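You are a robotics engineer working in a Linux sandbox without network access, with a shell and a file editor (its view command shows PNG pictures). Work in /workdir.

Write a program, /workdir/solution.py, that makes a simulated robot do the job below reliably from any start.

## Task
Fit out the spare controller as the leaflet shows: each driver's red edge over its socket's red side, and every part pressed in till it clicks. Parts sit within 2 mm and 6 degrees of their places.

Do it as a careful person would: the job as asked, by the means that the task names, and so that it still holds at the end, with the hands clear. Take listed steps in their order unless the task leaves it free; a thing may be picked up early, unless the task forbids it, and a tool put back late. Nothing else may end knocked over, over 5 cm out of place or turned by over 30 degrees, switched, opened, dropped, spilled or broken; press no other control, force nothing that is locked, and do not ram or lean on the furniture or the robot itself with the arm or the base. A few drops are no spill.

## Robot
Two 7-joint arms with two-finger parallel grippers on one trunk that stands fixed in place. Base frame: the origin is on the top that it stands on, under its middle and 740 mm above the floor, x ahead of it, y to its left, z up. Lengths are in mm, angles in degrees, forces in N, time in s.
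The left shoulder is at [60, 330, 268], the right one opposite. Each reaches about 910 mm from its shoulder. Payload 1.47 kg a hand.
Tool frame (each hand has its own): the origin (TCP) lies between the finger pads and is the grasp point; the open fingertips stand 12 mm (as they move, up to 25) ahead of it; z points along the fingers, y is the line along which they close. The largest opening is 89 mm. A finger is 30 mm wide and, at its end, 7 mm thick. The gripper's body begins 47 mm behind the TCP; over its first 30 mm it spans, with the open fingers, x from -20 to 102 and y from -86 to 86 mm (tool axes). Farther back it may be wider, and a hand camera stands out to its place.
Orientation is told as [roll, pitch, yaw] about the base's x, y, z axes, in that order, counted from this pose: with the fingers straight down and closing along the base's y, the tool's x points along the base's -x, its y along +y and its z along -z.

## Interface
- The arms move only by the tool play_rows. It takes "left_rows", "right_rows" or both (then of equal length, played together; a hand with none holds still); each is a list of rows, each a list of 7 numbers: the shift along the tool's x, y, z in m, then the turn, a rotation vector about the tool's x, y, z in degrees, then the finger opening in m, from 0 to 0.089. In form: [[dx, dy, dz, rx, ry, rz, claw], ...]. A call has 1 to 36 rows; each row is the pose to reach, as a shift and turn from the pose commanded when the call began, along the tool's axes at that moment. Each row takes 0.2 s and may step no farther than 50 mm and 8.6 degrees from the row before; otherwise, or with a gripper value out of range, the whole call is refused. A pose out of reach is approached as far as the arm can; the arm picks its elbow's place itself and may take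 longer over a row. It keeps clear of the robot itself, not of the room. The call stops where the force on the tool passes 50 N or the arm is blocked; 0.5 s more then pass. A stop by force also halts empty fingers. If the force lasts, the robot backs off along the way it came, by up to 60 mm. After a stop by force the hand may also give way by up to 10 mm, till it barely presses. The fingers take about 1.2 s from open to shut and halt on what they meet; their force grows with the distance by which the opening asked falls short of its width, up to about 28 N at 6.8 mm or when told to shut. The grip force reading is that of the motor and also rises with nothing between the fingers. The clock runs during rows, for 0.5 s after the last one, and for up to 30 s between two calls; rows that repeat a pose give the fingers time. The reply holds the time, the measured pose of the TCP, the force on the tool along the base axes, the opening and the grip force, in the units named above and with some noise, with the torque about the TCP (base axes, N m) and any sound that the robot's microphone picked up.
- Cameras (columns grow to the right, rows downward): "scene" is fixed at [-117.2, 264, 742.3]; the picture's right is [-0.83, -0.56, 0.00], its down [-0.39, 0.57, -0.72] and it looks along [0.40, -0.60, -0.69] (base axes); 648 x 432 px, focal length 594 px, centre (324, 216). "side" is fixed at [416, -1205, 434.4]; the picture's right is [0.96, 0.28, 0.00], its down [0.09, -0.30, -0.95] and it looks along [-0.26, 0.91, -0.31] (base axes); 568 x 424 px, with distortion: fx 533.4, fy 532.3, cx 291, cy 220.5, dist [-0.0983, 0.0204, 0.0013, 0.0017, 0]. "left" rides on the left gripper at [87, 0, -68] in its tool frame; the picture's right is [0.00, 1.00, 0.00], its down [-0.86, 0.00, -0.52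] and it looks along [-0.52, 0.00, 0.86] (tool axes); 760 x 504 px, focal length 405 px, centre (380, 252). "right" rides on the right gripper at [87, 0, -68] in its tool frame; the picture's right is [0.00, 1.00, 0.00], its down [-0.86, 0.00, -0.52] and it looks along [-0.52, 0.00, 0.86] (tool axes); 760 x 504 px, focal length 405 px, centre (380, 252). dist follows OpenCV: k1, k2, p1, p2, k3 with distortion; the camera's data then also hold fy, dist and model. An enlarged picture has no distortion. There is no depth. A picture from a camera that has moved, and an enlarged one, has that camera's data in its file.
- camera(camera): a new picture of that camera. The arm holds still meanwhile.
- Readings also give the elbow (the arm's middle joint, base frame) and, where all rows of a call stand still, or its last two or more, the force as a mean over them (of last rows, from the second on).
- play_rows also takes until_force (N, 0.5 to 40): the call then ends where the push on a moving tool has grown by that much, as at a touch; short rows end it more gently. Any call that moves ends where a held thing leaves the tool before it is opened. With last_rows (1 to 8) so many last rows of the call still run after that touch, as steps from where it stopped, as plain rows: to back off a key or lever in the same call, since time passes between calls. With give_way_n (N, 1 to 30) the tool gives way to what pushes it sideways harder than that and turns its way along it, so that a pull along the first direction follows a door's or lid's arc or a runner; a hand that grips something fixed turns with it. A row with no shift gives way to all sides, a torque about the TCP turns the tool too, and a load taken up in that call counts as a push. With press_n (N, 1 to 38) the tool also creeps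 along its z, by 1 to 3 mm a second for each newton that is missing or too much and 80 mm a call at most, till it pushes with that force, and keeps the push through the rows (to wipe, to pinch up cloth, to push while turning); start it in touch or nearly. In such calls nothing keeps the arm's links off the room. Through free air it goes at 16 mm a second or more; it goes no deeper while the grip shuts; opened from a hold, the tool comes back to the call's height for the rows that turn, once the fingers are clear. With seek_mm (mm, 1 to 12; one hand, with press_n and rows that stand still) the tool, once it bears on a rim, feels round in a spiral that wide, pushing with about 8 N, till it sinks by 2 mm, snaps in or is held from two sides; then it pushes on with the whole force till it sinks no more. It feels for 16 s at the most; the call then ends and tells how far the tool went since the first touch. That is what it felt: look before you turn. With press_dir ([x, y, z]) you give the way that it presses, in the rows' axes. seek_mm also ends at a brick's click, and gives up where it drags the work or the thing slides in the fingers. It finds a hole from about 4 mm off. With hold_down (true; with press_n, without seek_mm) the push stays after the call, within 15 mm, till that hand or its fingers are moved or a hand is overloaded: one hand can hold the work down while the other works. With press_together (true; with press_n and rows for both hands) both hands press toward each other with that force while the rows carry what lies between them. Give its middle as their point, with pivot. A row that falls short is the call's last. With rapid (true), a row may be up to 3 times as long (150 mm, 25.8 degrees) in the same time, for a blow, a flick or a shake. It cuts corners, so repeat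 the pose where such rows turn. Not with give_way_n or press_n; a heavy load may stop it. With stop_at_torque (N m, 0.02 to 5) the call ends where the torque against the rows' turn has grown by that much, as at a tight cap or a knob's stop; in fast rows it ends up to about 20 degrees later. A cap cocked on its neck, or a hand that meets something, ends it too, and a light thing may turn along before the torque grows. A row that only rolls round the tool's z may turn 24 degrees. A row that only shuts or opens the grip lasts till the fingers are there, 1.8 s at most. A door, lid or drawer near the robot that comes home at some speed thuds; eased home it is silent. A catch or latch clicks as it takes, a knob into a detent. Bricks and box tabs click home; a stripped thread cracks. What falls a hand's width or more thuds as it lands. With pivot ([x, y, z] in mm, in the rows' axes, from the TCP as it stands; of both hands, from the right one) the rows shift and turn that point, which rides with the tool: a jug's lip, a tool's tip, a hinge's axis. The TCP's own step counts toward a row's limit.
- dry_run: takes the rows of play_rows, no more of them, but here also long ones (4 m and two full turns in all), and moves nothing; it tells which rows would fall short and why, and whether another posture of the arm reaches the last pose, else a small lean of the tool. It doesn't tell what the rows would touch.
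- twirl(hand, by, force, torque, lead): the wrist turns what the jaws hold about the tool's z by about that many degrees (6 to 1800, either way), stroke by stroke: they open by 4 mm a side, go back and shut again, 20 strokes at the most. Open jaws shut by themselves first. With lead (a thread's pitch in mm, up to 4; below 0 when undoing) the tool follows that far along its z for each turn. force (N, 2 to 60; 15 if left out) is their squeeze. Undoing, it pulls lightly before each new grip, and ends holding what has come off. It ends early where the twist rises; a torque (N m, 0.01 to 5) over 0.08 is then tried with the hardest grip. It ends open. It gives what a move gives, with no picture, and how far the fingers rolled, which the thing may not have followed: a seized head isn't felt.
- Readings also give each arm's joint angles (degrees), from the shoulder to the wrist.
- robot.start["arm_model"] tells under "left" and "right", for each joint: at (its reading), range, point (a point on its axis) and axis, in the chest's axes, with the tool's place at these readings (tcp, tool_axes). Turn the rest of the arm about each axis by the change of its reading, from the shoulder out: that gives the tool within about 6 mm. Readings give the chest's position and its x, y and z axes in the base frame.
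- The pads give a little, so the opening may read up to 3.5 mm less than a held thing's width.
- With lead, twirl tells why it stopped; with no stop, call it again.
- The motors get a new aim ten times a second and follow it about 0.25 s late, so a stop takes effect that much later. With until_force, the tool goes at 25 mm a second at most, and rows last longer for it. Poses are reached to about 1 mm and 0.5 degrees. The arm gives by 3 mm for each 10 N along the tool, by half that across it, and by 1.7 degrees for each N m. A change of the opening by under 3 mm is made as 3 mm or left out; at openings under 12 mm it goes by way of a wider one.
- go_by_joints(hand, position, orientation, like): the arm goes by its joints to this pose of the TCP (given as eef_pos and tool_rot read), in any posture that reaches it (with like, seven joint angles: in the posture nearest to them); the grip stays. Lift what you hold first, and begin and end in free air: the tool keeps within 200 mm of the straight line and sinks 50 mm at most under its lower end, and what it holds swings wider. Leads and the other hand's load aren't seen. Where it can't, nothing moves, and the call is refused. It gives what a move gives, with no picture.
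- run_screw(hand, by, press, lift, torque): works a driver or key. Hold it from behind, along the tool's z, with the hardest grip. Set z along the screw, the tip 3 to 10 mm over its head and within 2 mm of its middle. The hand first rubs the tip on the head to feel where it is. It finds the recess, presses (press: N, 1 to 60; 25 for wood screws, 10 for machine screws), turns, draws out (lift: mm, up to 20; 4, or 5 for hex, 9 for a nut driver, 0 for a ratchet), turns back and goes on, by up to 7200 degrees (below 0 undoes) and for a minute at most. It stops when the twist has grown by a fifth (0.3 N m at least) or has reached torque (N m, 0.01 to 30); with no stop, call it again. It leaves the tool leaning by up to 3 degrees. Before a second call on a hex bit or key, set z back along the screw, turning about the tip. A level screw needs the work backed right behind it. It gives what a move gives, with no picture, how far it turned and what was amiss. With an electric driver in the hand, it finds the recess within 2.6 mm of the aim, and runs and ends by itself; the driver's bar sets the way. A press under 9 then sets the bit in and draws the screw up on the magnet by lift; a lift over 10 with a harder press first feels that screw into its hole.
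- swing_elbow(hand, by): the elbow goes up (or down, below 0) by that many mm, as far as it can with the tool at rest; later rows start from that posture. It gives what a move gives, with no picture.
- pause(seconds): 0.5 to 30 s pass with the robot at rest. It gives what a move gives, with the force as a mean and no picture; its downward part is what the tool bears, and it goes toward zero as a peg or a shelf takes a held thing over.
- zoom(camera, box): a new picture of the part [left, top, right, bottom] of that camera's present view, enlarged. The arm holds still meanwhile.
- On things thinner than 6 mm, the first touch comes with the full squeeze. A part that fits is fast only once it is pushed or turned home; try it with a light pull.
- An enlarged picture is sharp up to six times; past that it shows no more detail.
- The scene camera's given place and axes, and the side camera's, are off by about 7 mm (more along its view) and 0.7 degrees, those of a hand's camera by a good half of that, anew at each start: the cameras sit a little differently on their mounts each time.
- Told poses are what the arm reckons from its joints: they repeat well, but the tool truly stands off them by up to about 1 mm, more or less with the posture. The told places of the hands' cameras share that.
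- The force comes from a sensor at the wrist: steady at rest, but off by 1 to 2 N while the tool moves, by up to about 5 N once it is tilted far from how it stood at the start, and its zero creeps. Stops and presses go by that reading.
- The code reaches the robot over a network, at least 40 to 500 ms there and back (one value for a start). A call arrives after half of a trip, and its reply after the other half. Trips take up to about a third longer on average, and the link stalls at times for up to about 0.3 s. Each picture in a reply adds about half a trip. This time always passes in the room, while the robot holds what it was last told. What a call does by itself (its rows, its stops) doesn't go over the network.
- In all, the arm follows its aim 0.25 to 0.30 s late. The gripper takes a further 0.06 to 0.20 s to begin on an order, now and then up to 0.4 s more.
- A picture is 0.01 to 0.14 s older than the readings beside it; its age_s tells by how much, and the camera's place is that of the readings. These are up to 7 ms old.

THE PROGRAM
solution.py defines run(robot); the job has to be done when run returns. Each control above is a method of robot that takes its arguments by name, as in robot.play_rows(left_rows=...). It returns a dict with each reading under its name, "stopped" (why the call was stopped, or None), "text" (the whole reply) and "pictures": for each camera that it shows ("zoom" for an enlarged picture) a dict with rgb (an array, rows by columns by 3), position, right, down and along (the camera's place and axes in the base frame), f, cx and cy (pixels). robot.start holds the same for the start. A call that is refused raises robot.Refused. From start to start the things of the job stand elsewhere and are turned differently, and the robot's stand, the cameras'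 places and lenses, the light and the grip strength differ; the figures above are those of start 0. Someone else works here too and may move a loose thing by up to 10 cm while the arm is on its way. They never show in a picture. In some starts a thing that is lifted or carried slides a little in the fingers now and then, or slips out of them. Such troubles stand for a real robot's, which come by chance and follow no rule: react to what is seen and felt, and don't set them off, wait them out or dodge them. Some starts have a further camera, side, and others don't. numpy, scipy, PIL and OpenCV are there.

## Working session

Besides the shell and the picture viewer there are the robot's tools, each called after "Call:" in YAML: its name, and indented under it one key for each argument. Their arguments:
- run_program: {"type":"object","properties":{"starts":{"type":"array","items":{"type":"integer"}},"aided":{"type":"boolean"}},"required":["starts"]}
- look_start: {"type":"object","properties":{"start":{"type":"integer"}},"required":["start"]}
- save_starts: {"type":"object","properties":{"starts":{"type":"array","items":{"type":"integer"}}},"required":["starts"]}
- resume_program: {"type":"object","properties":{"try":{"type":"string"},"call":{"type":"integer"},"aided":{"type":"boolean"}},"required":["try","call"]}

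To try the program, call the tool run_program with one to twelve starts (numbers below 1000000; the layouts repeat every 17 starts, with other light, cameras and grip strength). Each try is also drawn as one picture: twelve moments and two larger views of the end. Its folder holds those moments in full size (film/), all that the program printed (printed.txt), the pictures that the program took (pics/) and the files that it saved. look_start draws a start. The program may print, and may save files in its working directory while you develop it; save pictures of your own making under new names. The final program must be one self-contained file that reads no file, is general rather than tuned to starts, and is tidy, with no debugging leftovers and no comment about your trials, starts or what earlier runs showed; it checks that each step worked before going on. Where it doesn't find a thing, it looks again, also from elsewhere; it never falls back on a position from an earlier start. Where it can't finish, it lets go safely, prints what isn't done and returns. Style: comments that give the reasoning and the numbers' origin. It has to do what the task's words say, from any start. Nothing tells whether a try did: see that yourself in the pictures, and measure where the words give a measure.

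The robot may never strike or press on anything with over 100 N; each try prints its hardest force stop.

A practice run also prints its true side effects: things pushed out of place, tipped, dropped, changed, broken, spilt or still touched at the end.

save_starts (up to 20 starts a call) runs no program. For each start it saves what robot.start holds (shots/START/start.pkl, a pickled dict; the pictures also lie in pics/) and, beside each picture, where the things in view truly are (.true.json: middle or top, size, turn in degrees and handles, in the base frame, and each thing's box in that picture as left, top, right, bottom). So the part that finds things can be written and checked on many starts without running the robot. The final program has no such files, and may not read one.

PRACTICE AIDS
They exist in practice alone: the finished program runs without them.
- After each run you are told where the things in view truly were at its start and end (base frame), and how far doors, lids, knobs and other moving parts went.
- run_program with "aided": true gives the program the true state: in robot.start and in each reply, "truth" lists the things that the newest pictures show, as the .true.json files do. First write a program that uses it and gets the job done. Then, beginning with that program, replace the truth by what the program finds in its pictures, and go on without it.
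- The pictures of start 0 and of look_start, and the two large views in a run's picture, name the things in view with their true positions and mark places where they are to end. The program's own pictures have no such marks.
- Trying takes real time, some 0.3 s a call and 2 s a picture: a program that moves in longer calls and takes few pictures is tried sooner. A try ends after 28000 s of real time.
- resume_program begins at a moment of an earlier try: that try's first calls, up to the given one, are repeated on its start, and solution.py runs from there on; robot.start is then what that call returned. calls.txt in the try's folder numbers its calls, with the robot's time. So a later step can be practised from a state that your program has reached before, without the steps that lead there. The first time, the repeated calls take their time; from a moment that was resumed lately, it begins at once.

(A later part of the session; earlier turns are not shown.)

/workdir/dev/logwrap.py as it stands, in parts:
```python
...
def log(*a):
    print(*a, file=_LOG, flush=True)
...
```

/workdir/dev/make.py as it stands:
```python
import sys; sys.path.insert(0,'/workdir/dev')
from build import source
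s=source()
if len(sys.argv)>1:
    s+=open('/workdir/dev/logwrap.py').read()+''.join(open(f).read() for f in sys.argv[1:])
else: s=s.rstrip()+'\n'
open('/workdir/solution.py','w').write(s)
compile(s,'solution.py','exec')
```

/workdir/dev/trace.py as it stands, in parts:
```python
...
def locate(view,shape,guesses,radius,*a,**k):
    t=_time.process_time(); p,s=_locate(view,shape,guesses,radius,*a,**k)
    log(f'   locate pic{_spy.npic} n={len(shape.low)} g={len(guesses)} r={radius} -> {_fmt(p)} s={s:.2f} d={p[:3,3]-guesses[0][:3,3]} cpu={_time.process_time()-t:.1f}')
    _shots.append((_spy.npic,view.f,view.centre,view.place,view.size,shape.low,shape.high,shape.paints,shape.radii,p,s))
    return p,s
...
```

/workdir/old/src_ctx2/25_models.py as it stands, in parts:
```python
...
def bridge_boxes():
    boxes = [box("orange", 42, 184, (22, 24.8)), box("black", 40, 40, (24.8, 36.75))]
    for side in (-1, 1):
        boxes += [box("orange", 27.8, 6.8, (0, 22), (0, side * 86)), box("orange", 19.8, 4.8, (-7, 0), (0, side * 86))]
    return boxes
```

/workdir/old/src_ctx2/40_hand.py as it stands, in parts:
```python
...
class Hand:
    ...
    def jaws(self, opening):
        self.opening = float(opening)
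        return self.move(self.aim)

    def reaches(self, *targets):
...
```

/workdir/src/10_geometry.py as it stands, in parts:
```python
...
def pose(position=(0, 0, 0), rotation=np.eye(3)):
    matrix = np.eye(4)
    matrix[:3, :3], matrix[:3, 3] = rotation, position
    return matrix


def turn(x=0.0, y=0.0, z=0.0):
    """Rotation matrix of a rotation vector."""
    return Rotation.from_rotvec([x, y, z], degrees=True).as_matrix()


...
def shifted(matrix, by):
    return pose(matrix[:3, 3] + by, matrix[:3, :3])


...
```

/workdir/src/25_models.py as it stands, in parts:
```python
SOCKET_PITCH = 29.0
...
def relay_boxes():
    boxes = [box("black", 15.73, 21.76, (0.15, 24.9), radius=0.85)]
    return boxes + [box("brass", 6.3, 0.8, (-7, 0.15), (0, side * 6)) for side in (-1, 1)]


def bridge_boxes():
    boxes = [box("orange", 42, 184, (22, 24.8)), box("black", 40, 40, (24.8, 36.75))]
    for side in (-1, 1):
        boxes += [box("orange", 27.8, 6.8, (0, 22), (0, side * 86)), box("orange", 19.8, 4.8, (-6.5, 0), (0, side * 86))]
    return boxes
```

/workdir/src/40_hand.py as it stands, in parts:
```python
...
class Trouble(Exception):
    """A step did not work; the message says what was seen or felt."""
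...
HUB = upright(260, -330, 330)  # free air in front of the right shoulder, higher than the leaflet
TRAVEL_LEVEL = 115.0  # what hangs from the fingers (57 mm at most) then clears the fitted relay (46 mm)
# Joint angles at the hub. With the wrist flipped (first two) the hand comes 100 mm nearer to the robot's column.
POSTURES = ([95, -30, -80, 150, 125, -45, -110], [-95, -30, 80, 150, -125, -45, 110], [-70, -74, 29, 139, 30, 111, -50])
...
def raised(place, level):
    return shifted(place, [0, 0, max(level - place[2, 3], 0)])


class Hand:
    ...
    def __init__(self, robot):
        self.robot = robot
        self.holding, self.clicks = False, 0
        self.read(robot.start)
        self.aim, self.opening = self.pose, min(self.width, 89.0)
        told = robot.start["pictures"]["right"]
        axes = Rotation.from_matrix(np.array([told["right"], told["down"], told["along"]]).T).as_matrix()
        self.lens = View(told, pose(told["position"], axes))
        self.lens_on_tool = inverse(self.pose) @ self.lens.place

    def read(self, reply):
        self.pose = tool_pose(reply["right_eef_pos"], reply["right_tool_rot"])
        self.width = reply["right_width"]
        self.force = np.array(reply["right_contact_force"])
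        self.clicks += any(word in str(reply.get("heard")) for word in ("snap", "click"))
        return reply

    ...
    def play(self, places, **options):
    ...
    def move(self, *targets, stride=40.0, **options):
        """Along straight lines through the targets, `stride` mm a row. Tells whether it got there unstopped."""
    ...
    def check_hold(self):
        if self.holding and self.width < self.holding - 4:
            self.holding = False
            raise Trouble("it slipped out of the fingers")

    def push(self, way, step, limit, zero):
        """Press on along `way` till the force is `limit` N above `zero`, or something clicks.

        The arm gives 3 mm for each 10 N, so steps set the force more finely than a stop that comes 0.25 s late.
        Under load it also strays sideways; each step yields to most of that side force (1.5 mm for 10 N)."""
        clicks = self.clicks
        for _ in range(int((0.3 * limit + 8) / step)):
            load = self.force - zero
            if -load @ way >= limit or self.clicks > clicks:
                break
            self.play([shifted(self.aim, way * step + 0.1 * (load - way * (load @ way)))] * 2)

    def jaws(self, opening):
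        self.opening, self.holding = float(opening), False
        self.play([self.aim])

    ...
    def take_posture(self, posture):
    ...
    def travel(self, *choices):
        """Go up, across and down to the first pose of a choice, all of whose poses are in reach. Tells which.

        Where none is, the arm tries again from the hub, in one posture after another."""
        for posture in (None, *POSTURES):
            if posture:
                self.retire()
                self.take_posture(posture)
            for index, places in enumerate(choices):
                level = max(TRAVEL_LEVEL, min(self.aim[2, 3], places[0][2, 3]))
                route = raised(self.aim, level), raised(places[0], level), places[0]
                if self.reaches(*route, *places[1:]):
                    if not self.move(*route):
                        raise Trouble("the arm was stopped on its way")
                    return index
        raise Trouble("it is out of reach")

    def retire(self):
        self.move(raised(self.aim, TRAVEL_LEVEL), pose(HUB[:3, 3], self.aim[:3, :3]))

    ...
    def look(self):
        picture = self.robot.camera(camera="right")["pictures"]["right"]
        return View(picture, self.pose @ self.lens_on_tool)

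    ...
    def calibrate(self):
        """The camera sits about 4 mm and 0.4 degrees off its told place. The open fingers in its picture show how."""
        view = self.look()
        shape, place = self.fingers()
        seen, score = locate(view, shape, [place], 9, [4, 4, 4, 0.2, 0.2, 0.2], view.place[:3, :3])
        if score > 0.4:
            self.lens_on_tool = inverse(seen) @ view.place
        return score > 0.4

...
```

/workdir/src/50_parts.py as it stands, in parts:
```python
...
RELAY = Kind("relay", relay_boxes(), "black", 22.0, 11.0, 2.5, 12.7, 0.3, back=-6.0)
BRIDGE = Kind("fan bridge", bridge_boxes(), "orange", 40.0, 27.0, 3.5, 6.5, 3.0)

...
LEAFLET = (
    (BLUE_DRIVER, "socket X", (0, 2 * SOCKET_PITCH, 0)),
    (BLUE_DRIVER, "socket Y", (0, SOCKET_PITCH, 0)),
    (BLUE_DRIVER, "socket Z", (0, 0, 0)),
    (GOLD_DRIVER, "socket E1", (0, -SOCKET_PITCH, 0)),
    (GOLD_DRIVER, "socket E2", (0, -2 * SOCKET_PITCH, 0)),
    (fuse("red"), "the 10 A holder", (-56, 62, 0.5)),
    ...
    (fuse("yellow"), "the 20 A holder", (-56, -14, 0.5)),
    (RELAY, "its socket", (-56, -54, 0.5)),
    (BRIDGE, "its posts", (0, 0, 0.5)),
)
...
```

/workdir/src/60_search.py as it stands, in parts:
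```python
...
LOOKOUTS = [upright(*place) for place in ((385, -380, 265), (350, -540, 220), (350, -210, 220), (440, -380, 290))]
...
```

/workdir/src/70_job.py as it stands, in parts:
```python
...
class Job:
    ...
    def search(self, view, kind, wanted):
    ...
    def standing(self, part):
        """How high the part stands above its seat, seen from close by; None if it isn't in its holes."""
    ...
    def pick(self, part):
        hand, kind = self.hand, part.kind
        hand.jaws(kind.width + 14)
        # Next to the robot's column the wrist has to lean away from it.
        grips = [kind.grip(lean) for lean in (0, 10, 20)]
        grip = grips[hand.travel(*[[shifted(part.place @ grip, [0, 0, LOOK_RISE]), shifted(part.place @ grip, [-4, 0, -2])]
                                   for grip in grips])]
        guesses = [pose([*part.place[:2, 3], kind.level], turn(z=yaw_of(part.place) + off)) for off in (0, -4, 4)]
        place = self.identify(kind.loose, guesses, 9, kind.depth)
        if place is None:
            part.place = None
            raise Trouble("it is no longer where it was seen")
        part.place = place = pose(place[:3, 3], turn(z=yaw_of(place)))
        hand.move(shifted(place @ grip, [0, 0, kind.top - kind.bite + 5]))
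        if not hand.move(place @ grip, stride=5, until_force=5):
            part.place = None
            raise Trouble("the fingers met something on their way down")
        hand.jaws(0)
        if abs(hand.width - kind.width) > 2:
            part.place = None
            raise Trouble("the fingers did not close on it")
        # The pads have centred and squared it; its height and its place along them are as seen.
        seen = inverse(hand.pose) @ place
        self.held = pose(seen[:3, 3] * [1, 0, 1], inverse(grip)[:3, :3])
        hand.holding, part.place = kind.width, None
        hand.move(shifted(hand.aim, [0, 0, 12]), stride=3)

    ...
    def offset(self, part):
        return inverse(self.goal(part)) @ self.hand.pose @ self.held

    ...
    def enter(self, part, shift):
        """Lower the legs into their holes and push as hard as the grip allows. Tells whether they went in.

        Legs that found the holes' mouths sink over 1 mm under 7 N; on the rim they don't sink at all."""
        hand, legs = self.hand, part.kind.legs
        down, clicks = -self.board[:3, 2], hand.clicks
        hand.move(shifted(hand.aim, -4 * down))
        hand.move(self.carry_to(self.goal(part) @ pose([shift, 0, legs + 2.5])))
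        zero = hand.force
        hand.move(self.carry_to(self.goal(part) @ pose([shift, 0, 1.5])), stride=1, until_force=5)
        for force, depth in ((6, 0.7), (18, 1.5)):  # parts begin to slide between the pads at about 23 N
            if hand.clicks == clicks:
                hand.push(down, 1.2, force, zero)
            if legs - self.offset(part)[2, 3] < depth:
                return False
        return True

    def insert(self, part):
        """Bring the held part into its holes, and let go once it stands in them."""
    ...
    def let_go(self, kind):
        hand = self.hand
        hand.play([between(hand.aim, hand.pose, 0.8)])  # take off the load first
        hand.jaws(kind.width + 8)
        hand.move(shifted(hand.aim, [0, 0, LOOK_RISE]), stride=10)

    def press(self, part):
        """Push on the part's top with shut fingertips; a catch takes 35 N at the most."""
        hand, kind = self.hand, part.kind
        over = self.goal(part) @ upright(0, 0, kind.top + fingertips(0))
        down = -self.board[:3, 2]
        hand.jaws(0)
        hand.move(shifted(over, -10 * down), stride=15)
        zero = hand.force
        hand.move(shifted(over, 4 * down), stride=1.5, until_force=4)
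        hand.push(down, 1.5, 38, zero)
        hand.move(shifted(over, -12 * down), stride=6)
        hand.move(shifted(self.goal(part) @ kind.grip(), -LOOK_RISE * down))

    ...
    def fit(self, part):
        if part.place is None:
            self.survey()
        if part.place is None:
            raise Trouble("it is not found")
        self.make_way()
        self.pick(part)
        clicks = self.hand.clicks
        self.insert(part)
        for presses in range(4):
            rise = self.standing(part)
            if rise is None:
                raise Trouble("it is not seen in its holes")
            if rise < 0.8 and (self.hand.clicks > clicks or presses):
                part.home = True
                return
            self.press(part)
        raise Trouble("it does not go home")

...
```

```bash
cd /workdir && cat > dev/forces.py <<'E'
import sys,re
for run in sys.argv[1:]:
    cur=None
    for l in open(run+'/log.txt'):
        if l.startswith('>> enter') or l.startswith('>> press'): cur=[l[3:].strip()[:32]]
        elif cur and (l.startswith('<< enter') or l.startswith('<< press')): print(' '.join(cur)); cur=None
        elif cur and 'play_rows' in l:
            p=eval(re.search(r' p=(\[.*?\])',l)[1]); F=eval(re.search(r' F=(\[.*?\])',l)[1])
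            if F[2]>2 or 'heard' in l or 'FORCE' in l or 'changed by' in l: cur.append(f"{p[2]:.1f}@{F[2]:.0f}"+('*' if 'heard' in l else ''))
E
python3 dev/forces.py runs/018_start3 runs/018_start8 | cut -c1-190
```

```text
enter blue driver in socket X 0 52.6@3 52.5@7 52.4@10 52.3@13 51.4@13*
enter blue driver in socket Y 0 52.3@2 52.3@7 52.3@10 52.2@13 52.1@19
press blue driver in socket Y 63.1@1 62.9@6 62.9@9 62.8@12 62.7@18 62.6@21 62.6@24 61.7@29*
enter blue driver in socket Z 0 52.5@3 52.4@7 52.4@10 52.3@13 52.2@19
press blue driver in socket Z 63.1@1 63.1@3 62.9@9 62.9@12 62.8@18 62.7@21 62.6@24 61.5@28*
enter gold driver in socket E1 0 52.1@2 52.0@6 52.0@10 52.2@12 52.2@16 52.1@21
press gold driver in socket E1 63.1@1 63.1@3 62.9@9 62.9@12 62.8@18 62.7@20 62.7@23 62.3@28 61.5@31*
enter gold driver in socket E2 0 52.3@3 52.2@6 52.2@9 52.1@12 51.9@17 51.1@18*
enter red fuse in the 10 A holde 55.7@0 55.7@4 55.5@7 55.3@9 54.6@11 54.4@13 53.7@16 53.2@18
press red fuse in the 10 A holde 60.9@1 60.8@3 60.5@9 60.4@13 60.3@19 57.8@15*
enter blue fuse in the 15 A hold 55.8@1 55.8@4 55.7@7 54.5@8 54.0@9 53.0@11 52.0@10 50.7@10*
enter yellow fuse in the 20 A ho 55.3@0 55.3@4 55.0@6 54.8@9 53.9@9 53.2@11 51.2@9*
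enter relay in its socket 0 63.2@0 63.2@3 63.1@6 62.9@10 62.8@12 62.5@16 62.5@18
enter relay in its socket 0 63.2@0 63.2@3 63.0@6 62.7@8 62.7@12 62.5@15 62.2@17 62.0@21
enter blue driver in socket X 0 53.0@4 52.9@7 52.8@14 52.8@17 52.7@21
press blue driver in socket X 63.5@0 63.4@3 63.3@9 63.2@13 63.1@19 62.7@22 61.8@24*
enter blue driver in socket Y 0 55.2@2 55.1@6 55.0@8 54.9@11 54.8@14 53.8@15*
enter blue driver in socket Z 0 52.6@3 52.5@6 52.4@9 52.4@12 51.0@12*
enter gold driver in socket E1 0 52.7@2 52.7@6 52.6@9 52.5@12 51.9@15*
enter gold driver in socket E2 0 52.9@2 52.8@6 52.8@8 52.7@11 52.6@14 51.7@14*
enter red fuse in the 10 A holde 56.3@-0 56.3@3 56.2@6 55.7@8 55.3@12 54.5@13 54.1@15 53.8@17 51.3@15*
enter blue fuse in the 15 A hold 59.5@-0 59.4@3 59.2@5 58.6@8 58.2@12 57.4@13 57.1@14 56.8@16 56.4@20
press blue fuse in the 15 A hold 61.1@0 61.1@3 60.8@9 60.8@12 60.6@19 60.3@21 57.6@19*
enter yellow fuse in the 20 A ho 56.6@-2 56.6@3 56.6@6 56.4@8 56.3@11 55.5@12 55.0@14 54.3@16 52.3@14*
enter relay in its socket 0 62.9@-0 62.9@3 62.9@6 62.8@8 62.5@11 62.7@15 62.4@16 60.5@15 60.1@19
press relay in its socket 73.9@-1 73.9@3 73.9@9 73.8@11 73.7@17 72.4@16 71.0@16*
enter fan bridge in its posts 0 73.1@5 73.0@8 73.0@12 72.8@14 71.9@16*
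```

```bash
cd /workdir
cat > dev/edit.py <<'E'
def sub(p,*pairs):
    p='/workdir/src/'+p; s=open(p).read()
    for a,b in pairs:
        assert s.count(a)==1,(p,a,s.count(a)); s=s.replace(a,b)
    open(p,'w').write(s)
E
python3 - <<'E'
exec(open('/workdir/dev/edit.py').read())
sub('25_models.py',('(-7, 0.15)','(-7.3, 0.15)'),('19.8, 4.8, (-6.5, 0)','19.8, 4.8, (-7, 0)'))
sub('50_parts.py',('3.5, 6.5, 3.0)','3.5, 7.0, 3.0)'),('(-56, -54, 0.5)','(-56, -54, 0.85)'),('(0, 0, 0.5)','(0, 0, 1.0)'),
 ('2 * SOCKET_PITCH, 0)),\n    (BLUE','2 * SOCKET_PITCH, 0.2)),\n    (BLUE'),('(0, SOCKET_PITCH, 0)','(0, SOCKET_PITCH, 0.2)'),('(0, 0, 0))','(0, 0, 0.2))'),('(0, -SOCKET_PITCH, 0)','(0, -SOCKET_PITCH, 0.2)'),('(0, -2 * SOCKET_PITCH, 0)','(0, -2 * SOCKET_PITCH, 0.2)'))
sub('40_hand.py',
('''TRAVEL_LEVEL = 115.0  # what hangs from the fingers (57 mm at most) then clears the fitted relay (46 mm)
''','''CLEAR_LEVEL = 56.0  # 10 mm above the tallest thing in the way, the fitted relay; carried low, a part can't fall far
'''),
('''        self.holding, self.clicks = False, 0
''','''        self.clicks = 0
        self.release()
'''),
('''            self.holding = False
            raise Trouble("it slipped out of the fingers")
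''','''            self.release()
            raise Trouble("it slipped out of the fingers")

    def release(self):
        """Note that the fingers are empty. `holding` is the width of what they hold, `hang` how far it reaches down."""
        self.holding, self.hang = 0.0, 30.0
'''),
('''        self.opening, self.holding = float(opening), False
''','''        self.opening = float(opening)
        self.release()
'''),
('level = max(TRAVEL_LEVEL, min','level = max(CLEAR_LEVEL + self.hang, min'),
('if not self.move(*route):','if not self.move(*route, stride=20.0 if self.holding else 40.0):'),
('raised(self.aim, TRAVEL_LEVEL)','raised(self.aim, CLEAR_LEVEL + self.hang + 20)'),
('''    def push(self, way, step, limit, zero):
        """Press on along `way` till the force is `limit` N above `zero`, or something clicks.
''','''    def push(self, way, step, limit, zero, rock=0.0):
        """Press on along `way` till the force is `limit` N above `zero`, or something clicks.
'''),
('''(1.5 mm for 10 N)."""''','''(1.5 mm for 10 N).
        Rocking by so many mm works legs off the sloping mouth of a hole, where friction alone would hold them."""'''),
('''            self.play([shifted(self.aim, way * step + 0.1 * (load - way * (load @ way)))] * 2)
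''','''            target = shifted(self.aim, way * step + 0.1 * (load - way * (load @ way)))
            ring = [shifted(target, rock * turn(z=angle)[:, 0]) for angle in range(0, 360, 60) if rock]
            self.play([*ring, target, target])
'''),
('''        seen, score = locate(view, shape, [place], 9, [4, 4, 4, 0.2, 0.2, 0.2], view.place[:3, :3])
''','''        guesses = [shifted(place, view.place[:3, 2] * depth) for depth in range(-14, 15)]
        seen, score = locate(view, shape, guesses, 10, [4, 4, 4, 0.2, 0.2, 0.2], view.place[:3, :3])
'''))
sub('70_job.py',
('''        hand.holding, part.place = kind.width, None
''','''        hand.holding, hand.hang, part.place = kind.width, hand.pose[2, 3] - place[2, 3] + kind.legs, None
'''),
('''        for force, depth in ((6, 0.7), (18, 1.5)):  # parts begin to slide between the pads at about 23 N
            if hand.clicks == clicks:
                hand.push(down, 1.2, force, zero)
            if legs - self.offset(part)[2, 3] < depth:
                return False
        return True
''','''        for force in (6, 13, 20):  # parts begin to slide between the pads at about 23 N
            depth = legs - self.offset(part)[2, 3]
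            if force > 6 and depth < 0.6:
                return False
            hand.push(down, 1.2, force, zero, rock=0.7 * (force > 13 and depth < 2.3))
            if hand.clicks > clicks:
                hand.play([shifted(hand.aim, 1.5 * down)] * 2)  # the click comes just before the seat
                return True
        rise = self.standing(part)
        return rise is not None and rise < legs - 2.3  # with less in its holes, a part falls over when let go
'''),
('''        self.insert(part)
        for presses in range(4):
''','''        self.insert(part)
        if self.hand.clicks == clicks:
            self.press(part)
        for _ in range(3):
'''),
('''if rise < 0.8 and (self.hand.clicks > clicks or presses):''','''if rise < 0.7:'''),
('''        hand.move(shifted(over, -12 * down), stride=6)
''','''        if hand.force[2] - zero[2] < 30:
            hand.play([shifted(hand.aim, 1.5 * down)] * 2)  # the click comes just before the seat
        hand.move(shifted(over, -12 * down), stride=6)
'''))
E
cat > dev/skip.py <<'E'
def experiment(robot):
    j=Job(robot); h=j.hand
    h.retire(); h.take_posture(POSTURES[0]); h.travel([LOOKOUTS[0]]); h.calibrate()
    for part in list(j.parts):
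        for _ in range(3):
            try: j.fit(part); break
            except Trouble as e:
                print(part.name,e)
                if h.holding: return
                h.jaws(part.kind.width+14)
                if 'slipped' in str(e):
                    h.travel([raised(h.aim,130)]); h.look()
                    if part.kind.depth<1: j.parts.remove(part); break
                if 'not found' in str(e): j.parts.remove(part); break
    h.retire()
E
python3 dev/make.py dev/trace.py dev/skip.py
```

```text
(no output)
```

Call:
run_program:
  starts: [1,2,4,5,6,7,9,10]

```text
start 1: the program ran to its end; ended at 96 s after 80 calls; force stops 0; side effects: driver x is still touched; picture: runs/020_start1/film.png
truly, at the start (base frame, mm): blue stepper driver middle [232.0, -239.0, 16.0], turned -86.0 degrees; blue stepper driver middle [281.0, -186.0, 16.0], turned -86.0 degrees; blue stepper driver middle [336.0, -232.0, 16.0], turned -86.0 degrees; gold stepper driver middle [284.0, -236.0, 16.0], turned -86.0 degrees; gold stepper driver middle [229.0, -190.0, 16.0], turned -86.0 degrees; red fuse middle [375.0, -568.0, 15.0], turned -73.0 degrees; blue fuse middle [287.0, -595.0, 15.0], turned -73.0 degrees; yellow fuse middle [331.0, -581.0, 15.0], turned -73.0 degrees; bed relay middle [419.0, -555.0, 22.0], turned -73.0 degrees; fan bridge middle [377.0, -378.0, 22.0], turned -60.0 degrees; carriage leaflet middle [549.0, 88.0, 133.0], turned -90.0 degrees; thumb nut middle [266.0, 60.0, 41.0], turned -90.0 degrees; controller leaflet middle [588.0, -387.0, 133.0], turned -95.0 degrees; fuse stand middle [353.0, -575.0, 7.0], turned -73.0 degrees; carriage wheel middle [230.0, -112.0, 17.0], turned -90.0 degrees; wheel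 stand middle [230.0, -112.0, 9.0], turned -90.0 degrees
truly, at the end (base frame, mm): blue stepper driver middle [285.0, -373.0, 33.0], turned -90.0 degrees; blue stepper driver middle [277.0, -347.0, 26.0], turned -90.0 degrees; blue stepper driver middle [336.0, -232.0, 16.0], turned -86.0 degrees; gold stepper driver middle [284.0, -236.0, 16.0], turned -86.0 degrees; gold stepper driver middle [229.0, -190.0, 16.0], turned -86.0 degrees; red fuse middle [375.0, -568.0, 15.0], turned -73.0 degrees; blue fuse middle [287.0, -595.0, 15.0], turned -73.0 degrees; yellow fuse middle [331.0, -581.0, 15.0], turned -73.0 degrees; bed relay middle [419.0, -555.0, 22.0], turned -73.0 degrees; fan bridge middle [377.0, -378.0, 22.0], turned -60.0 degrees; antistatic mat middle [283.0, -211.0, 2.0], turned -86.0 degrees; fuse stand middle [353.0, -575.0, 7.0], turned -73.0 degrees; carriage leaflet middle [549.0, 88.0, 133.0], turned -90.0 degrees; carriage wheel middle [230.0, -112.0, 17.0], turned -90.0 degrees; wheel stand middle [230.0, -112.0, 9.0], turned -90.0 degrees; controller leaflet middle [588.0, -387.0, 133.0], turned -95.0 degrees
blue driver in socket Y its legs did not meet the socket

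start 2: the program ran to its end; ended at 404 s after 355 calls; force stops 0; side effects: none; picture: runs/020_start2/film.png
truly, at the start (base frame, mm): blue stepper driver middle [181.0, -239.0, 16.0], turned -96.0 degrees; blue stepper driver middle [238.0, -195.0, 16.0], turned -96.0 degrees; blue stepper driver middle [284.0, -251.0, 16.0], turned -96.0 degrees; gold stepper driver middle [232.0, -245.0, 16.0], turned -96.0 degrees; gold stepper driver middle [186.0, -190.0, 16.0], turned -96.0 degrees; red fuse middle [304.0, -584.0, 15.0], turned -113.0 degrees; blue fuse middle [219.0, -548.0, 15.0], turned -113.0 degrees; yellow fuse middle [261.0, -566.0, 15.0], turned -113.0 degrees; bed relay middle [346.0, -602.0, 22.0], turned -113.0 degrees; fan bridge middle [369.0, -406.0, 22.0], turned -87.0 degrees; carriage leaflet middle [549.0, 88.0, 133.0], turned -90.0 degrees; thumb nut middle [266.0, 60.0, 41.0], turned -90.0 degrees; carriage wheel middle [230.0, -112.0, 17.0], turned -90.0 degrees; carriage wheel middle [266.0, 60.0, 19.0], turned -90.0 degrees; wheel stand middle [230.0, -112.0, 9.0], turned -90.0 degrees; controller leaflet middle [539.0, -379.0, 133.0], turned -82.0 degrees
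truly, at the end (base frame, mm): blue stepper driver middle [277.0, -376.0, 26.0], turned -90.0 degrees; blue stepper driver middle [277.0, -347.0, 26.0], turned -90.0 degrees; blue stepper driver middle [277.0, -405.0, 26.0], turned -90.0 degrees; gold stepper driver middle [277.0, -434.0, 26.0], turned -90.0 degrees; gold stepper driver middle [277.0, -463.0, 26.0], turned -90.0 degrees; red fuse middle [221.0, -343.0, 24.0], turned -90.0 degrees; blue fuse middle [221.0, -381.0, 24.0], turned -90.0 degrees; yellow fuse middle [221.0, -419.0, 24.0], turned -90.0 degrees; bed relay middle [221.0, -459.0, 30.0], turned -90.0 degrees; fan bridge middle [277.0, -405.0, 36.0], turned -90.0 degrees; carriage leaflet middle [549.0, 88.0, 133.0], turned -90.0 degrees; thumb nut middle [266.0, 60.0, 41.0], turned -90.0 degrees; carriage wheel middle [230.0, -112.0, 17.0], turned -90.0 degrees; antistatic mat middle [235.0, -220.0, 2.0], turned -96.0 degrees; carriage wheel middle [266.0, 60.0, 19.0], turned -90.0 degrees; wheel stand middle [230.0, -112.0, 9.0], turned -90.0 degrees

start 4: the program ran to its end; ended at 427 s after 378 calls; force stops 0; side effects: none; picture: runs/020_start4/film.png
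truly, at the start (base frame, mm): blue stepper driver middle [193.0, -248.0, 16.0], turned -95.0 degrees; blue stepper driver middle [249.0, -203.0, 16.0], turned -95.0 degrees; blue stepper driver middle [297.0, -257.0, 16.0], turned -95.0 degrees; gold stepper driver middle [245.0, -252.0, 16.0], turned -95.0 degrees; gold stepper driver middle [198.0, -198.0, 16.0], turned -95.0 degrees; red fuse middle [336.0, -573.0, 15.0], turned -92.0 degrees; blue fuse middle [244.0, -569.0, 15.0], turned -92.0 degrees; yellow fuse middle [290.0, -571.0, 15.0], turned -92.0 degrees; bed relay middle [382.0, -575.0, 22.0], turned -92.0 degrees; fan bridge middle [375.0, -411.0, 22.0], turned -99.0 degrees; carriage leaflet middle [549.0, 88.0, 133.0], turned -90.0 degrees; thumb nut middle [266.0, 60.0, 41.0], turned -90.0 degrees; thumb nut middle [266.0, 116.0, 41.0], turned -90.0 degrees; carriage wheel middle [266.0, 60.0, 19.0], turned -90.0 degrees; front plate middle [236.0, 88.0, 38.0], turned -90.0 degrees; carriage wheel middle [230.0, -112.0, 17.0], turned -90.0 degrees
truly, at the end (base frame, mm): blue stepper driver middle [277.0, -405.0, 26.0], turned -90.0 degrees; blue stepper driver middle [277.0, -347.0, 26.0], turned -90.0 degrees; blue stepper driver middle [277.0, -376.0, 26.0], turned -90.0 degrees; gold stepper driver middle [277.0, -463.0, 26.0], turned -90.0 degrees; gold stepper driver middle [277.0, -434.0, 26.0], turned -90.0 degrees; red fuse middle [221.0, -343.0, 24.0], turned -90.0 degrees; blue fuse middle [221.0, -381.0, 24.0], turned -90.0 degrees; yellow fuse middle [221.0, -419.0, 24.0], turned -90.0 degrees; bed relay middle [221.0, -459.0, 30.0], turned -90.0 degrees; fan bridge middle [277.0, -405.0, 36.0], turned -90.0 degrees; carriage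 leaflet middle [549.0, 88.0, 133.0], turned -90.0 degrees; thumb nut middle [266.0, 60.0, 41.0], turned -90.0 degrees; antistatic mat middle [247.0, -227.0, 2.0], turned -95.0 degrees; thumb nut middle [266.0, 116.0, 41.0], turned -90.0 degrees; carriage wheel middle [266.0, 60.0, 19.0], turned -90.0 degrees; front plate middle [236.0, 88.0, 38.0], turned -90.0 degrees
blue driver in socket Y it is no longer where it was seen

start 5: the program ran to its end; ended at 514 s after 391 calls; force stops 0; side effects: none; picture: runs/020_start5/film.png
truly, at the start (base frame, mm): blue stepper driver middle [134.0, -230.0, 16.0], turned -101.0 degrees; blue stepper driver middle [194.0, -191.0, 16.0], turned -101.0 degrees; blue stepper driver middle [236.0, -250.0, 16.0], turned -101.0 degrees; gold stepper driver middle [185.0, -240.0, 16.0], turned -101.0 degrees; gold stepper driver middle [143.0, -181.0, 16.0], turned -101.0 degrees; red fuse middle [234.0, -578.0, 15.0], turned -86.0 degrees; blue fuse middle [142.0, -585.0, 15.0], turned -86.0 degrees; yellow fuse middle [188.0, -582.0, 15.0], turned -86.0 degrees; bed relay middle [280.0, -575.0, 22.0], turned -86.0 degrees; fan bridge middle [342.0, -405.0, 22.0], turned -90.0 degrees; carriage leaflet middle [549.0, 88.0, 133.0], turned -90.0 degrees; thumb nut middle [266.0, 60.0, 41.0], turned -90.0 degrees; carriage wheel middle [230.0, -112.0, 17.0], turned -90.0 degrees; wheel stand middle [230.0, -112.0, 9.0], turned -90.0 degrees; front plate middle [236.0, 88.0, 38.0], turned -90.0 degrees; thumb nut middle [266.0, 116.0, 41.0], turned -90.0 degrees
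truly, at the end (base frame, mm): blue stepper driver middle [277.0, -405.0, 26.0], turned -90.0 degrees; blue stepper driver middle [277.0, -347.0, 26.0], turned -90.0 degrees; blue stepper driver middle [277.0, -376.0, 26.0], turned -90.0 degrees; gold stepper driver middle [277.0, -463.0, 26.0], turned -90.0 degrees; gold stepper driver middle [277.0, -434.0, 26.0], turned -90.0 degrees; red fuse middle [221.0, -343.0, 24.0], turned -90.0 degrees; blue fuse middle [221.0, -381.0, 24.0], turned -90.0 degrees; yellow fuse middle [221.0, -419.0, 24.0], turned -90.0 degrees; bed relay middle [221.0, -459.0, 30.0], turned -90.0 degrees; fan bridge middle [277.0, -405.0, 36.0], turned -90.0 degrees; carriage leaflet middle [549.0, 88.0, 133.0], turned -90.0 degrees; thumb nut middle [266.0, 60.0, 41.0], turned -90.0 degrees; carriage wheel middle [230.0, -112.0, 17.0], turned -90.0 degrees; antistatic mat middle [190.0, -216.0, 2.0], turned -101.0 degrees; wheel stand middle [230.0, -112.0, 9.0], turned -90.0 degrees; front plate middle [236.0, 88.0, 38.0], turned -90.0 degrees

start 6: the program ran to its end; ended at 471 s after 352 calls; force stops 0; side effects: none; picture: runs/020_start6/film.png
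truly, at the start (base frame, mm): blue stepper driver middle [284.0, -258.0, 16.0], turned -91.0 degrees; blue stepper driver middle [337.0, -209.0, 16.0], turned -91.0 degrees; blue stepper driver middle [388.0, -260.0, 16.0], turned -91.0 degrees; gold stepper driver middle [336.0, -259.0, 16.0], turned -91.0 degrees; gold stepper driver middle [285.0, -208.0, 16.0], turned -91.0 degrees; red fuse middle [207.0, -599.0, 15.0], turned -91.0 degrees; blue fuse middle [115.0, -597.0, 15.0], turned -91.0 degrees; yellow fuse middle [161.0, -598.0, 15.0], turned -91.0 degrees; bed relay middle [253.0, -600.0, 22.0], turned -91.0 degrees; fan bridge middle [366.0, -442.0, 22.0], turned -121.0 degrees; carriage leaflet middle [549.0, 88.0, 133.0], turned -90.0 degrees; thumb nut middle [266.0, 60.0, 41.0], turned -90.0 degrees; fuse stand middle [184.0, -599.0, 7.0], turned -91.0 degrees; thumb nut middle [266.0, 116.0, 41.0], turned -90.0 degrees; carriage wheel middle [266.0, 60.0, 19.0], turned -90.0 degrees; front plate middle [236.0, 88.0, 38.0], turned -90.0 degrees
truly, at the end (base frame, mm): blue stepper driver middle [277.0, -376.0, 26.0], turned -90.0 degrees; blue stepper driver middle [277.0, -347.0, 26.0], turned -90.0 degrees; blue stepper driver middle [277.0, -405.0, 26.0], turned -89.0 degrees; gold stepper driver middle [277.0, -463.0, 26.0], turned -90.0 degrees; gold stepper driver middle [277.0, -434.0, 26.0], turned -90.0 degrees; red fuse middle [221.0, -343.0, 24.0], turned -90.0 degrees; blue fuse middle [221.0, -381.0, 24.0], turned -90.0 degrees; yellow fuse middle [221.0, -419.0, 24.0], turned -90.0 degrees; bed relay middle [221.0, -459.0, 30.0], turned -89.0 degrees; fan bridge middle [277.0, -405.0, 36.0], turned -90.0 degrees; carriage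 leaflet middle [549.0, 88.0, 133.0], turned -90.0 degrees; thumb nut middle [266.0, 60.0, 41.0], turned -90.0 degrees; thumb nut middle [266.0, 116.0, 41.0], turned -90.0 degrees; carriage wheel middle [266.0, 60.0, 19.0], turned -90.0 degrees; front plate middle [236.0, 88.0, 38.0], turned -90.0 degrees; antistatic mat middle [337.0, -234.0, 2.0], turned -91.0 degrees

start 7: the program ran to its end; ended at 541 s after 370 calls; force stops 0; side effects: none; picture: runs/020_start7/film.png
truly, at the start (base frame, mm): blue stepper driver middle [180.0, -141.0, 16.0], turned -101.0 degrees; blue stepper driver middle [241.0, -102.0, 16.0], turned -101.0 degrees; blue stepper driver middle [282.0, -161.0, 16.0], turned -101.0 degrees; gold stepper driver middle [231.0, -151.0, 16.0], turned -101.0 degrees; gold stepper driver middle [189.0, -92.0, 16.0], turned -101.0 degrees; red fuse middle [307.0, -525.0, 15.0], turned -114.0 degrees; blue fuse middle [223.0, -487.0, 15.0], turned -114.0 degrees; yellow fuse middle [265.0, -506.0, 15.0], turned -114.0 degrees; bed relay middle [349.0, -544.0, 22.0], turned -114.0 degrees; fan bridge middle [331.0, -320.0, 22.0], turned -88.0 degrees; carriage leaflet middle [549.0, 188.0, 133.0], turned -90.0 degrees; carriage wheel middle [230.0, -12.0, 17.0], turned -90.0 degrees; thumb nut middle [266.0, 160.0, 41.0], turned -90.0 degrees; wheel stand middle [230.0, -12.0, 9.0], turned -90.0 degrees; carriage wheel middle [266.0, 160.0, 19.0], turned -90.0 degrees; antistatic mat middle [236.0, -127.0, 2.0], turned -101.0 degrees
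truly, at the end (base frame, mm): blue stepper driver middle [277.0, -305.0, 26.0], turned -90.0 degrees; blue stepper driver middle [277.0, -247.0, 26.0], turned -90.0 degrees; blue stepper driver middle [277.0, -276.0, 26.0], turned -90.0 degrees; gold stepper driver middle [277.0, -334.0, 26.0], turned -90.0 degrees; gold stepper driver middle [277.0, -363.0, 26.0], turned -90.0 degrees; red fuse middle [221.0, -243.0, 24.0], turned -90.0 degrees; blue fuse middle [221.0, -281.0, 24.0], turned -90.0 degrees; yellow fuse middle [221.0, -319.0, 24.0], turned -90.0 degrees; bed relay middle [221.0, -359.0, 30.0], turned -90.0 degrees; fan bridge middle [277.0, -305.0, 36.0], turned -90.0 degrees; carriage leaflet middle [549.0, 188.0, 133.0], turned -90.0 degrees; carriage wheel middle [230.0, -12.0, 17.0], turned -90.0 degrees; thumb nut middle [266.0, 160.0, 41.0], turned -90.0 degrees; wheel stand middle [230.0, -12.0, 9.0], turned -90.0 degrees; carriage wheel middle [266.0, 160.0, 19.0], turned -90.0 degrees; antistatic mat middle [236.0, -127.0, 2.0], turned -101.0 degrees

start 9: the program ran to its end; ended at 136 s after 102 calls; force stops 0; side effects: driver z is still touched; picture: runs/020_start9/film.png
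truly, at the start (base frame, mm): blue stepper driver middle [254.0, -244.0, 16.0], turned -85.0 degrees; blue stepper driver middle [302.0, -189.0, 16.0], turned -85.0 degrees; blue stepper driver middle [358.0, -235.0, 16.0], turned -85.0 degrees; gold stepper driver middle [306.0, -239.0, 16.0], turned -85.0 degrees; gold stepper driver middle [250.0, -194.0, 16.0], turned -85.0 degrees; red fuse middle [341.0, -579.0, 15.0], turned -64.0 degrees; blue fuse middle [258.0, -619.0, 15.0], turned -64.0 degrees; yellow fuse middle [299.0, -599.0, 15.0], turned -64.0 degrees; bed relay middle [382.0, -559.0, 22.0], turned -64.0 degrees; fan bridge middle [372.0, -414.0, 22.0], turned -79.0 degrees; carriage leaflet middle [549.0, 88.0, 133.0], turned -90.0 degrees; thumb nut middle [266.0, 60.0, 41.0], turned -90.0 degrees; carriage wheel middle [266.0, 60.0, 19.0], turned -90.0 degrees; thumb nut middle [266.0, 116.0, 41.0], turned -90.0 degrees; front plate middle [236.0, 88.0, 38.0], turned -90.0 degrees; carriage wheel middle [230.0, -112.0, 17.0], turned -90.0 degrees
truly, at the end (base frame, mm): blue stepper driver middle [277.0, -376.0, 26.0], turned -90.0 degrees; blue stepper driver middle [277.0, -347.0, 26.0], turned -90.0 degrees; blue stepper driver middle [276.0, -406.0, 45.0], turned -90.0 degrees; gold stepper driver middle [306.0, -239.0, 16.0], turned -85.0 degrees; gold stepper driver middle [250.0, -194.0, 16.0], turned -85.0 degrees; red fuse middle [341.0, -579.0, 15.0], turned -64.0 degrees; blue fuse middle [258.0, -619.0, 15.0], turned -64.0 degrees; yellow fuse middle [299.0, -599.0, 15.0], turned -64.0 degrees; bed relay middle [382.0, -559.0, 22.0], turned -64.0 degrees; fan bridge middle [372.0, -414.0, 22.0], turned -79.0 degrees; fuse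 stand middle [320.0, -589.0, 7.0], turned -64.0 degrees; antistatic mat middle [304.0, -214.0, 2.0], turned -85.0 degrees; carriage leaflet middle [549.0, 88.0, 133.0], turned -90.0 degrees; controller leaflet middle [565.0, -356.0, 133.0], turned -84.0 degrees; carriage wheel middle [230.0, -112.0, 17.0], turned -90.0 degrees; wheel stand middle [230.0, -112.0, 9.0], turned -90.0 degrees
blue driver in socket Z it is not seen in the fingers

start 10: the program ran to its end; ended at 209 s after 159 calls; force stops 0; side effects: driver e2 is still touched; picture: runs/020_start10/film.png
truly, at the start (base frame, mm): blue stepper driver middle [148.0, -250.0, 16.0], turned -87.0 degrees; blue stepper driver middle [197.0, -198.0, 16.0], turned -87.0 degrees; blue stepper driver middle [252.0, -245.0, 16.0], turned -87.0 degrees; gold stepper driver middle [200.0, -248.0, 16.0], turned -87.0 degrees; gold stepper driver middle [145.0, -200.0, 16.0], turned -87.0 degrees; red fuse middle [249.0, -606.0, 15.0], turned -64.0 degrees; blue fuse middle [166.0, -646.0, 15.0], turned -64.0 degrees; yellow fuse middle [207.0, -626.0, 15.0], turned -64.0 degrees; bed relay middle [290.0, -586.0, 22.0], turned -64.0 degrees; fan bridge middle [312.0, -438.0, 22.0], turned -108.0 degrees; carriage leaflet middle [549.0, 88.0, 133.0], turned -90.0 degrees; fuse stand middle [228.0, -616.0, 7.0], turned -64.0 degrees; thumb nut middle [266.0, 60.0, 41.0], turned -90.0 degrees; carriage wheel middle [230.0, -112.0, 17.0], turned -90.0 degrees; carriage wheel middle [266.0, 60.0, 19.0], turned -90.0 degrees; wheel stand middle [230.0, -112.0, 9.0], turned -90.0 degrees
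truly, at the end (base frame, mm): blue stepper driver middle [277.0, -376.0, 26.0], turned -90.0 degrees; blue stepper driver middle [277.0, -405.0, 26.0], turned -90.0 degrees; blue stepper driver middle [277.0, -347.0, 26.0], turned -89.0 degrees; gold stepper driver middle [200.0, -248.0, 16.0], turned -87.0 degrees; gold stepper driver middle [277.0, -434.0, 44.0], turned -90.0 degrees; red fuse middle [249.0, -606.0, 15.0], turned -64.0 degrees; blue fuse middle [166.0, -646.0, 15.0], turned -64.0 degrees; yellow fuse middle [207.0, -626.0, 15.0], turned -64.0 degrees; bed relay middle [290.0, -586.0, 22.0], turned -64.0 degrees; fan bridge middle [312.0, -438.0, 22.0], turned -108.0 degrees; fuse stand middle [228.0, -616.0, 7.0], turned -64.0 degrees; antistatic mat middle [198.0, -223.0, 2.0], turned -87.0 degrees; controller leaflet middle [533.0, -469.0, 133.0], turned -85.0 degrees; carriage leaflet middle [549.0, 88.0, 133.0], turned -90.0 degrees; carriage wheel middle [230.0, -112.0, 17.0], turned -90.0 degrees; wheel stand middle [230.0, -112.0, 9.0], turned -90.0 degrees
gold driver in socket E1 the board is not seen
```

```bash
cd /workdir; python3 dev/sum.py runs/020_*
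```

```text
== 020_start1 blue driver in socket Y its legs did not meet the socket
|blue X#5 S s0.85 e0.93 P *30 s0.04 |blue Y#65 ![its legs did not meet the socket #80]
== 020_start10 gold driver in socket E1 the board is not seen
|blue X#5 S *16 e0.05 s0.09 |blue Y#61 s0.80 e0.99 P *23 s0.01 |blue Z#103 s0.82 e1.08 P *27 s0.00 |gold E1#148 ![the board is not seen #159]
== 020_start2 
|blue X#5 S *14 e-0.2 s-0.0 |blue Y#48 *19 e0.25 s0.01 |blue Z#77 *12 e0.15 s0.01 |gold E1#105 s0.61 e0.91 P *21 s-0.0 |gold E2#146 *20 e-0.0 s0.04 |red 10 A#176 *13 e0.2 s0.33 |blue 15 A#207 *14 e-0. s0.04 |yellow 20 A#238 *13 e-0.1 s0.00 |relay#269 s3.29 e3.58 P *18 s-0.4 |bridge#312 s0.78 e0.47 P *24 s-0.0
== 020_start4 blue driver in socket Y it is no longer where it was seen
|blue X#5 S *18 e0.15 s0.11 |blue Y#52 ![it is no longer where it was seen #56] S *16 e-0.1 s0.10 |blue Z#99 s0.72 e1. P *27 s0.01 |gold E1#141 *18 e0.15 s0.08 |gold E2#170 *18 e0.25 s0.09 |red 10 A#199 *14 e0.2 s0.08 |blue 15 A#229 *10 e0.2 s0.00 |yellow 20 A#259 *10 e-0. s-0.1 |relay#289 s3.28 e3.56 P *17 s-0.6 |bridge#332 s0.82 e0.58 P *29 s-0.0
== 020_start5 
|blue X#5 S s0.85 e1.05 P *23 s0.00 |blue Y#65 s0.77 e0.97 P *22 s-0.0 |blue Z#106 *20 e0.09 s0.04 |gold E1#138 *17 e-0.0 s0.04 |gold E2#167 *17 e0.05 s0.07 |red 10 A#196 *16 e-0.1 s0.02 |blue 15 A#227 s2.45 e2.94 P *18 s-0.0 |yellow 20 A#270 *11 e-0.1 s-0.3 |relay#302 s3.39 e3.75 P *19 s-0.4 |bridge#346 s0.77 e0.44 P *32 s-0.1
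== 020_start6 
|blue X#5 S *21 e0.05 s0.09 |blue Y#49 *21 e-0.0 s0.07 |blue Z#78 s0.81 e1.08 P *29 s-0.0 |gold E1#120 s0.73 e1.01 P *25 s0.01 |gold E2#161 *12 e-0.1 s0.05 |red 10 A#189 *12 e-0. s0.04 |blue 15 A#219 *10 e-0.2 s0.03 |yellow 20 A#248 *10 e-0.0 s-0.0 |relay#277 s3.22 e3.37 P *18 s-0.4 |bridge#320 *18 e-0.9 s-0.0
== 020_start7 
|blue X#5 S *15 e0.25 s0.08 |blue Y#48 *16 e0.25 s0.05 |blue Z#76 *15 e-0.1 s0.07 |gold E1#105 *10 e0.05 s0.08 |gold E2#132 s0.73 e0.98 P *23 s-0.0 |red 10 A#173 *15 e-0.4 s-0.3 |blue 15 A#205 *14 e0.3 s0.12 |yellow 20 A#236 *11 e-0.4 s0.20 |relay#265 s3.05 e3.44 P *17 s-0.6 |bridge#308 sNone MISS0.49 s0.81 e0.56 P *29 s-0.0
== 020_start9 blue driver in socket Z it is not seen in the fingers
|blue X#5 S *20 e-0.1 s0.10 |blue Y#49 s0.75 e0.98 P *30 s-0.0 |blue Z#91 ![it is not seen in the fingers #102]
```

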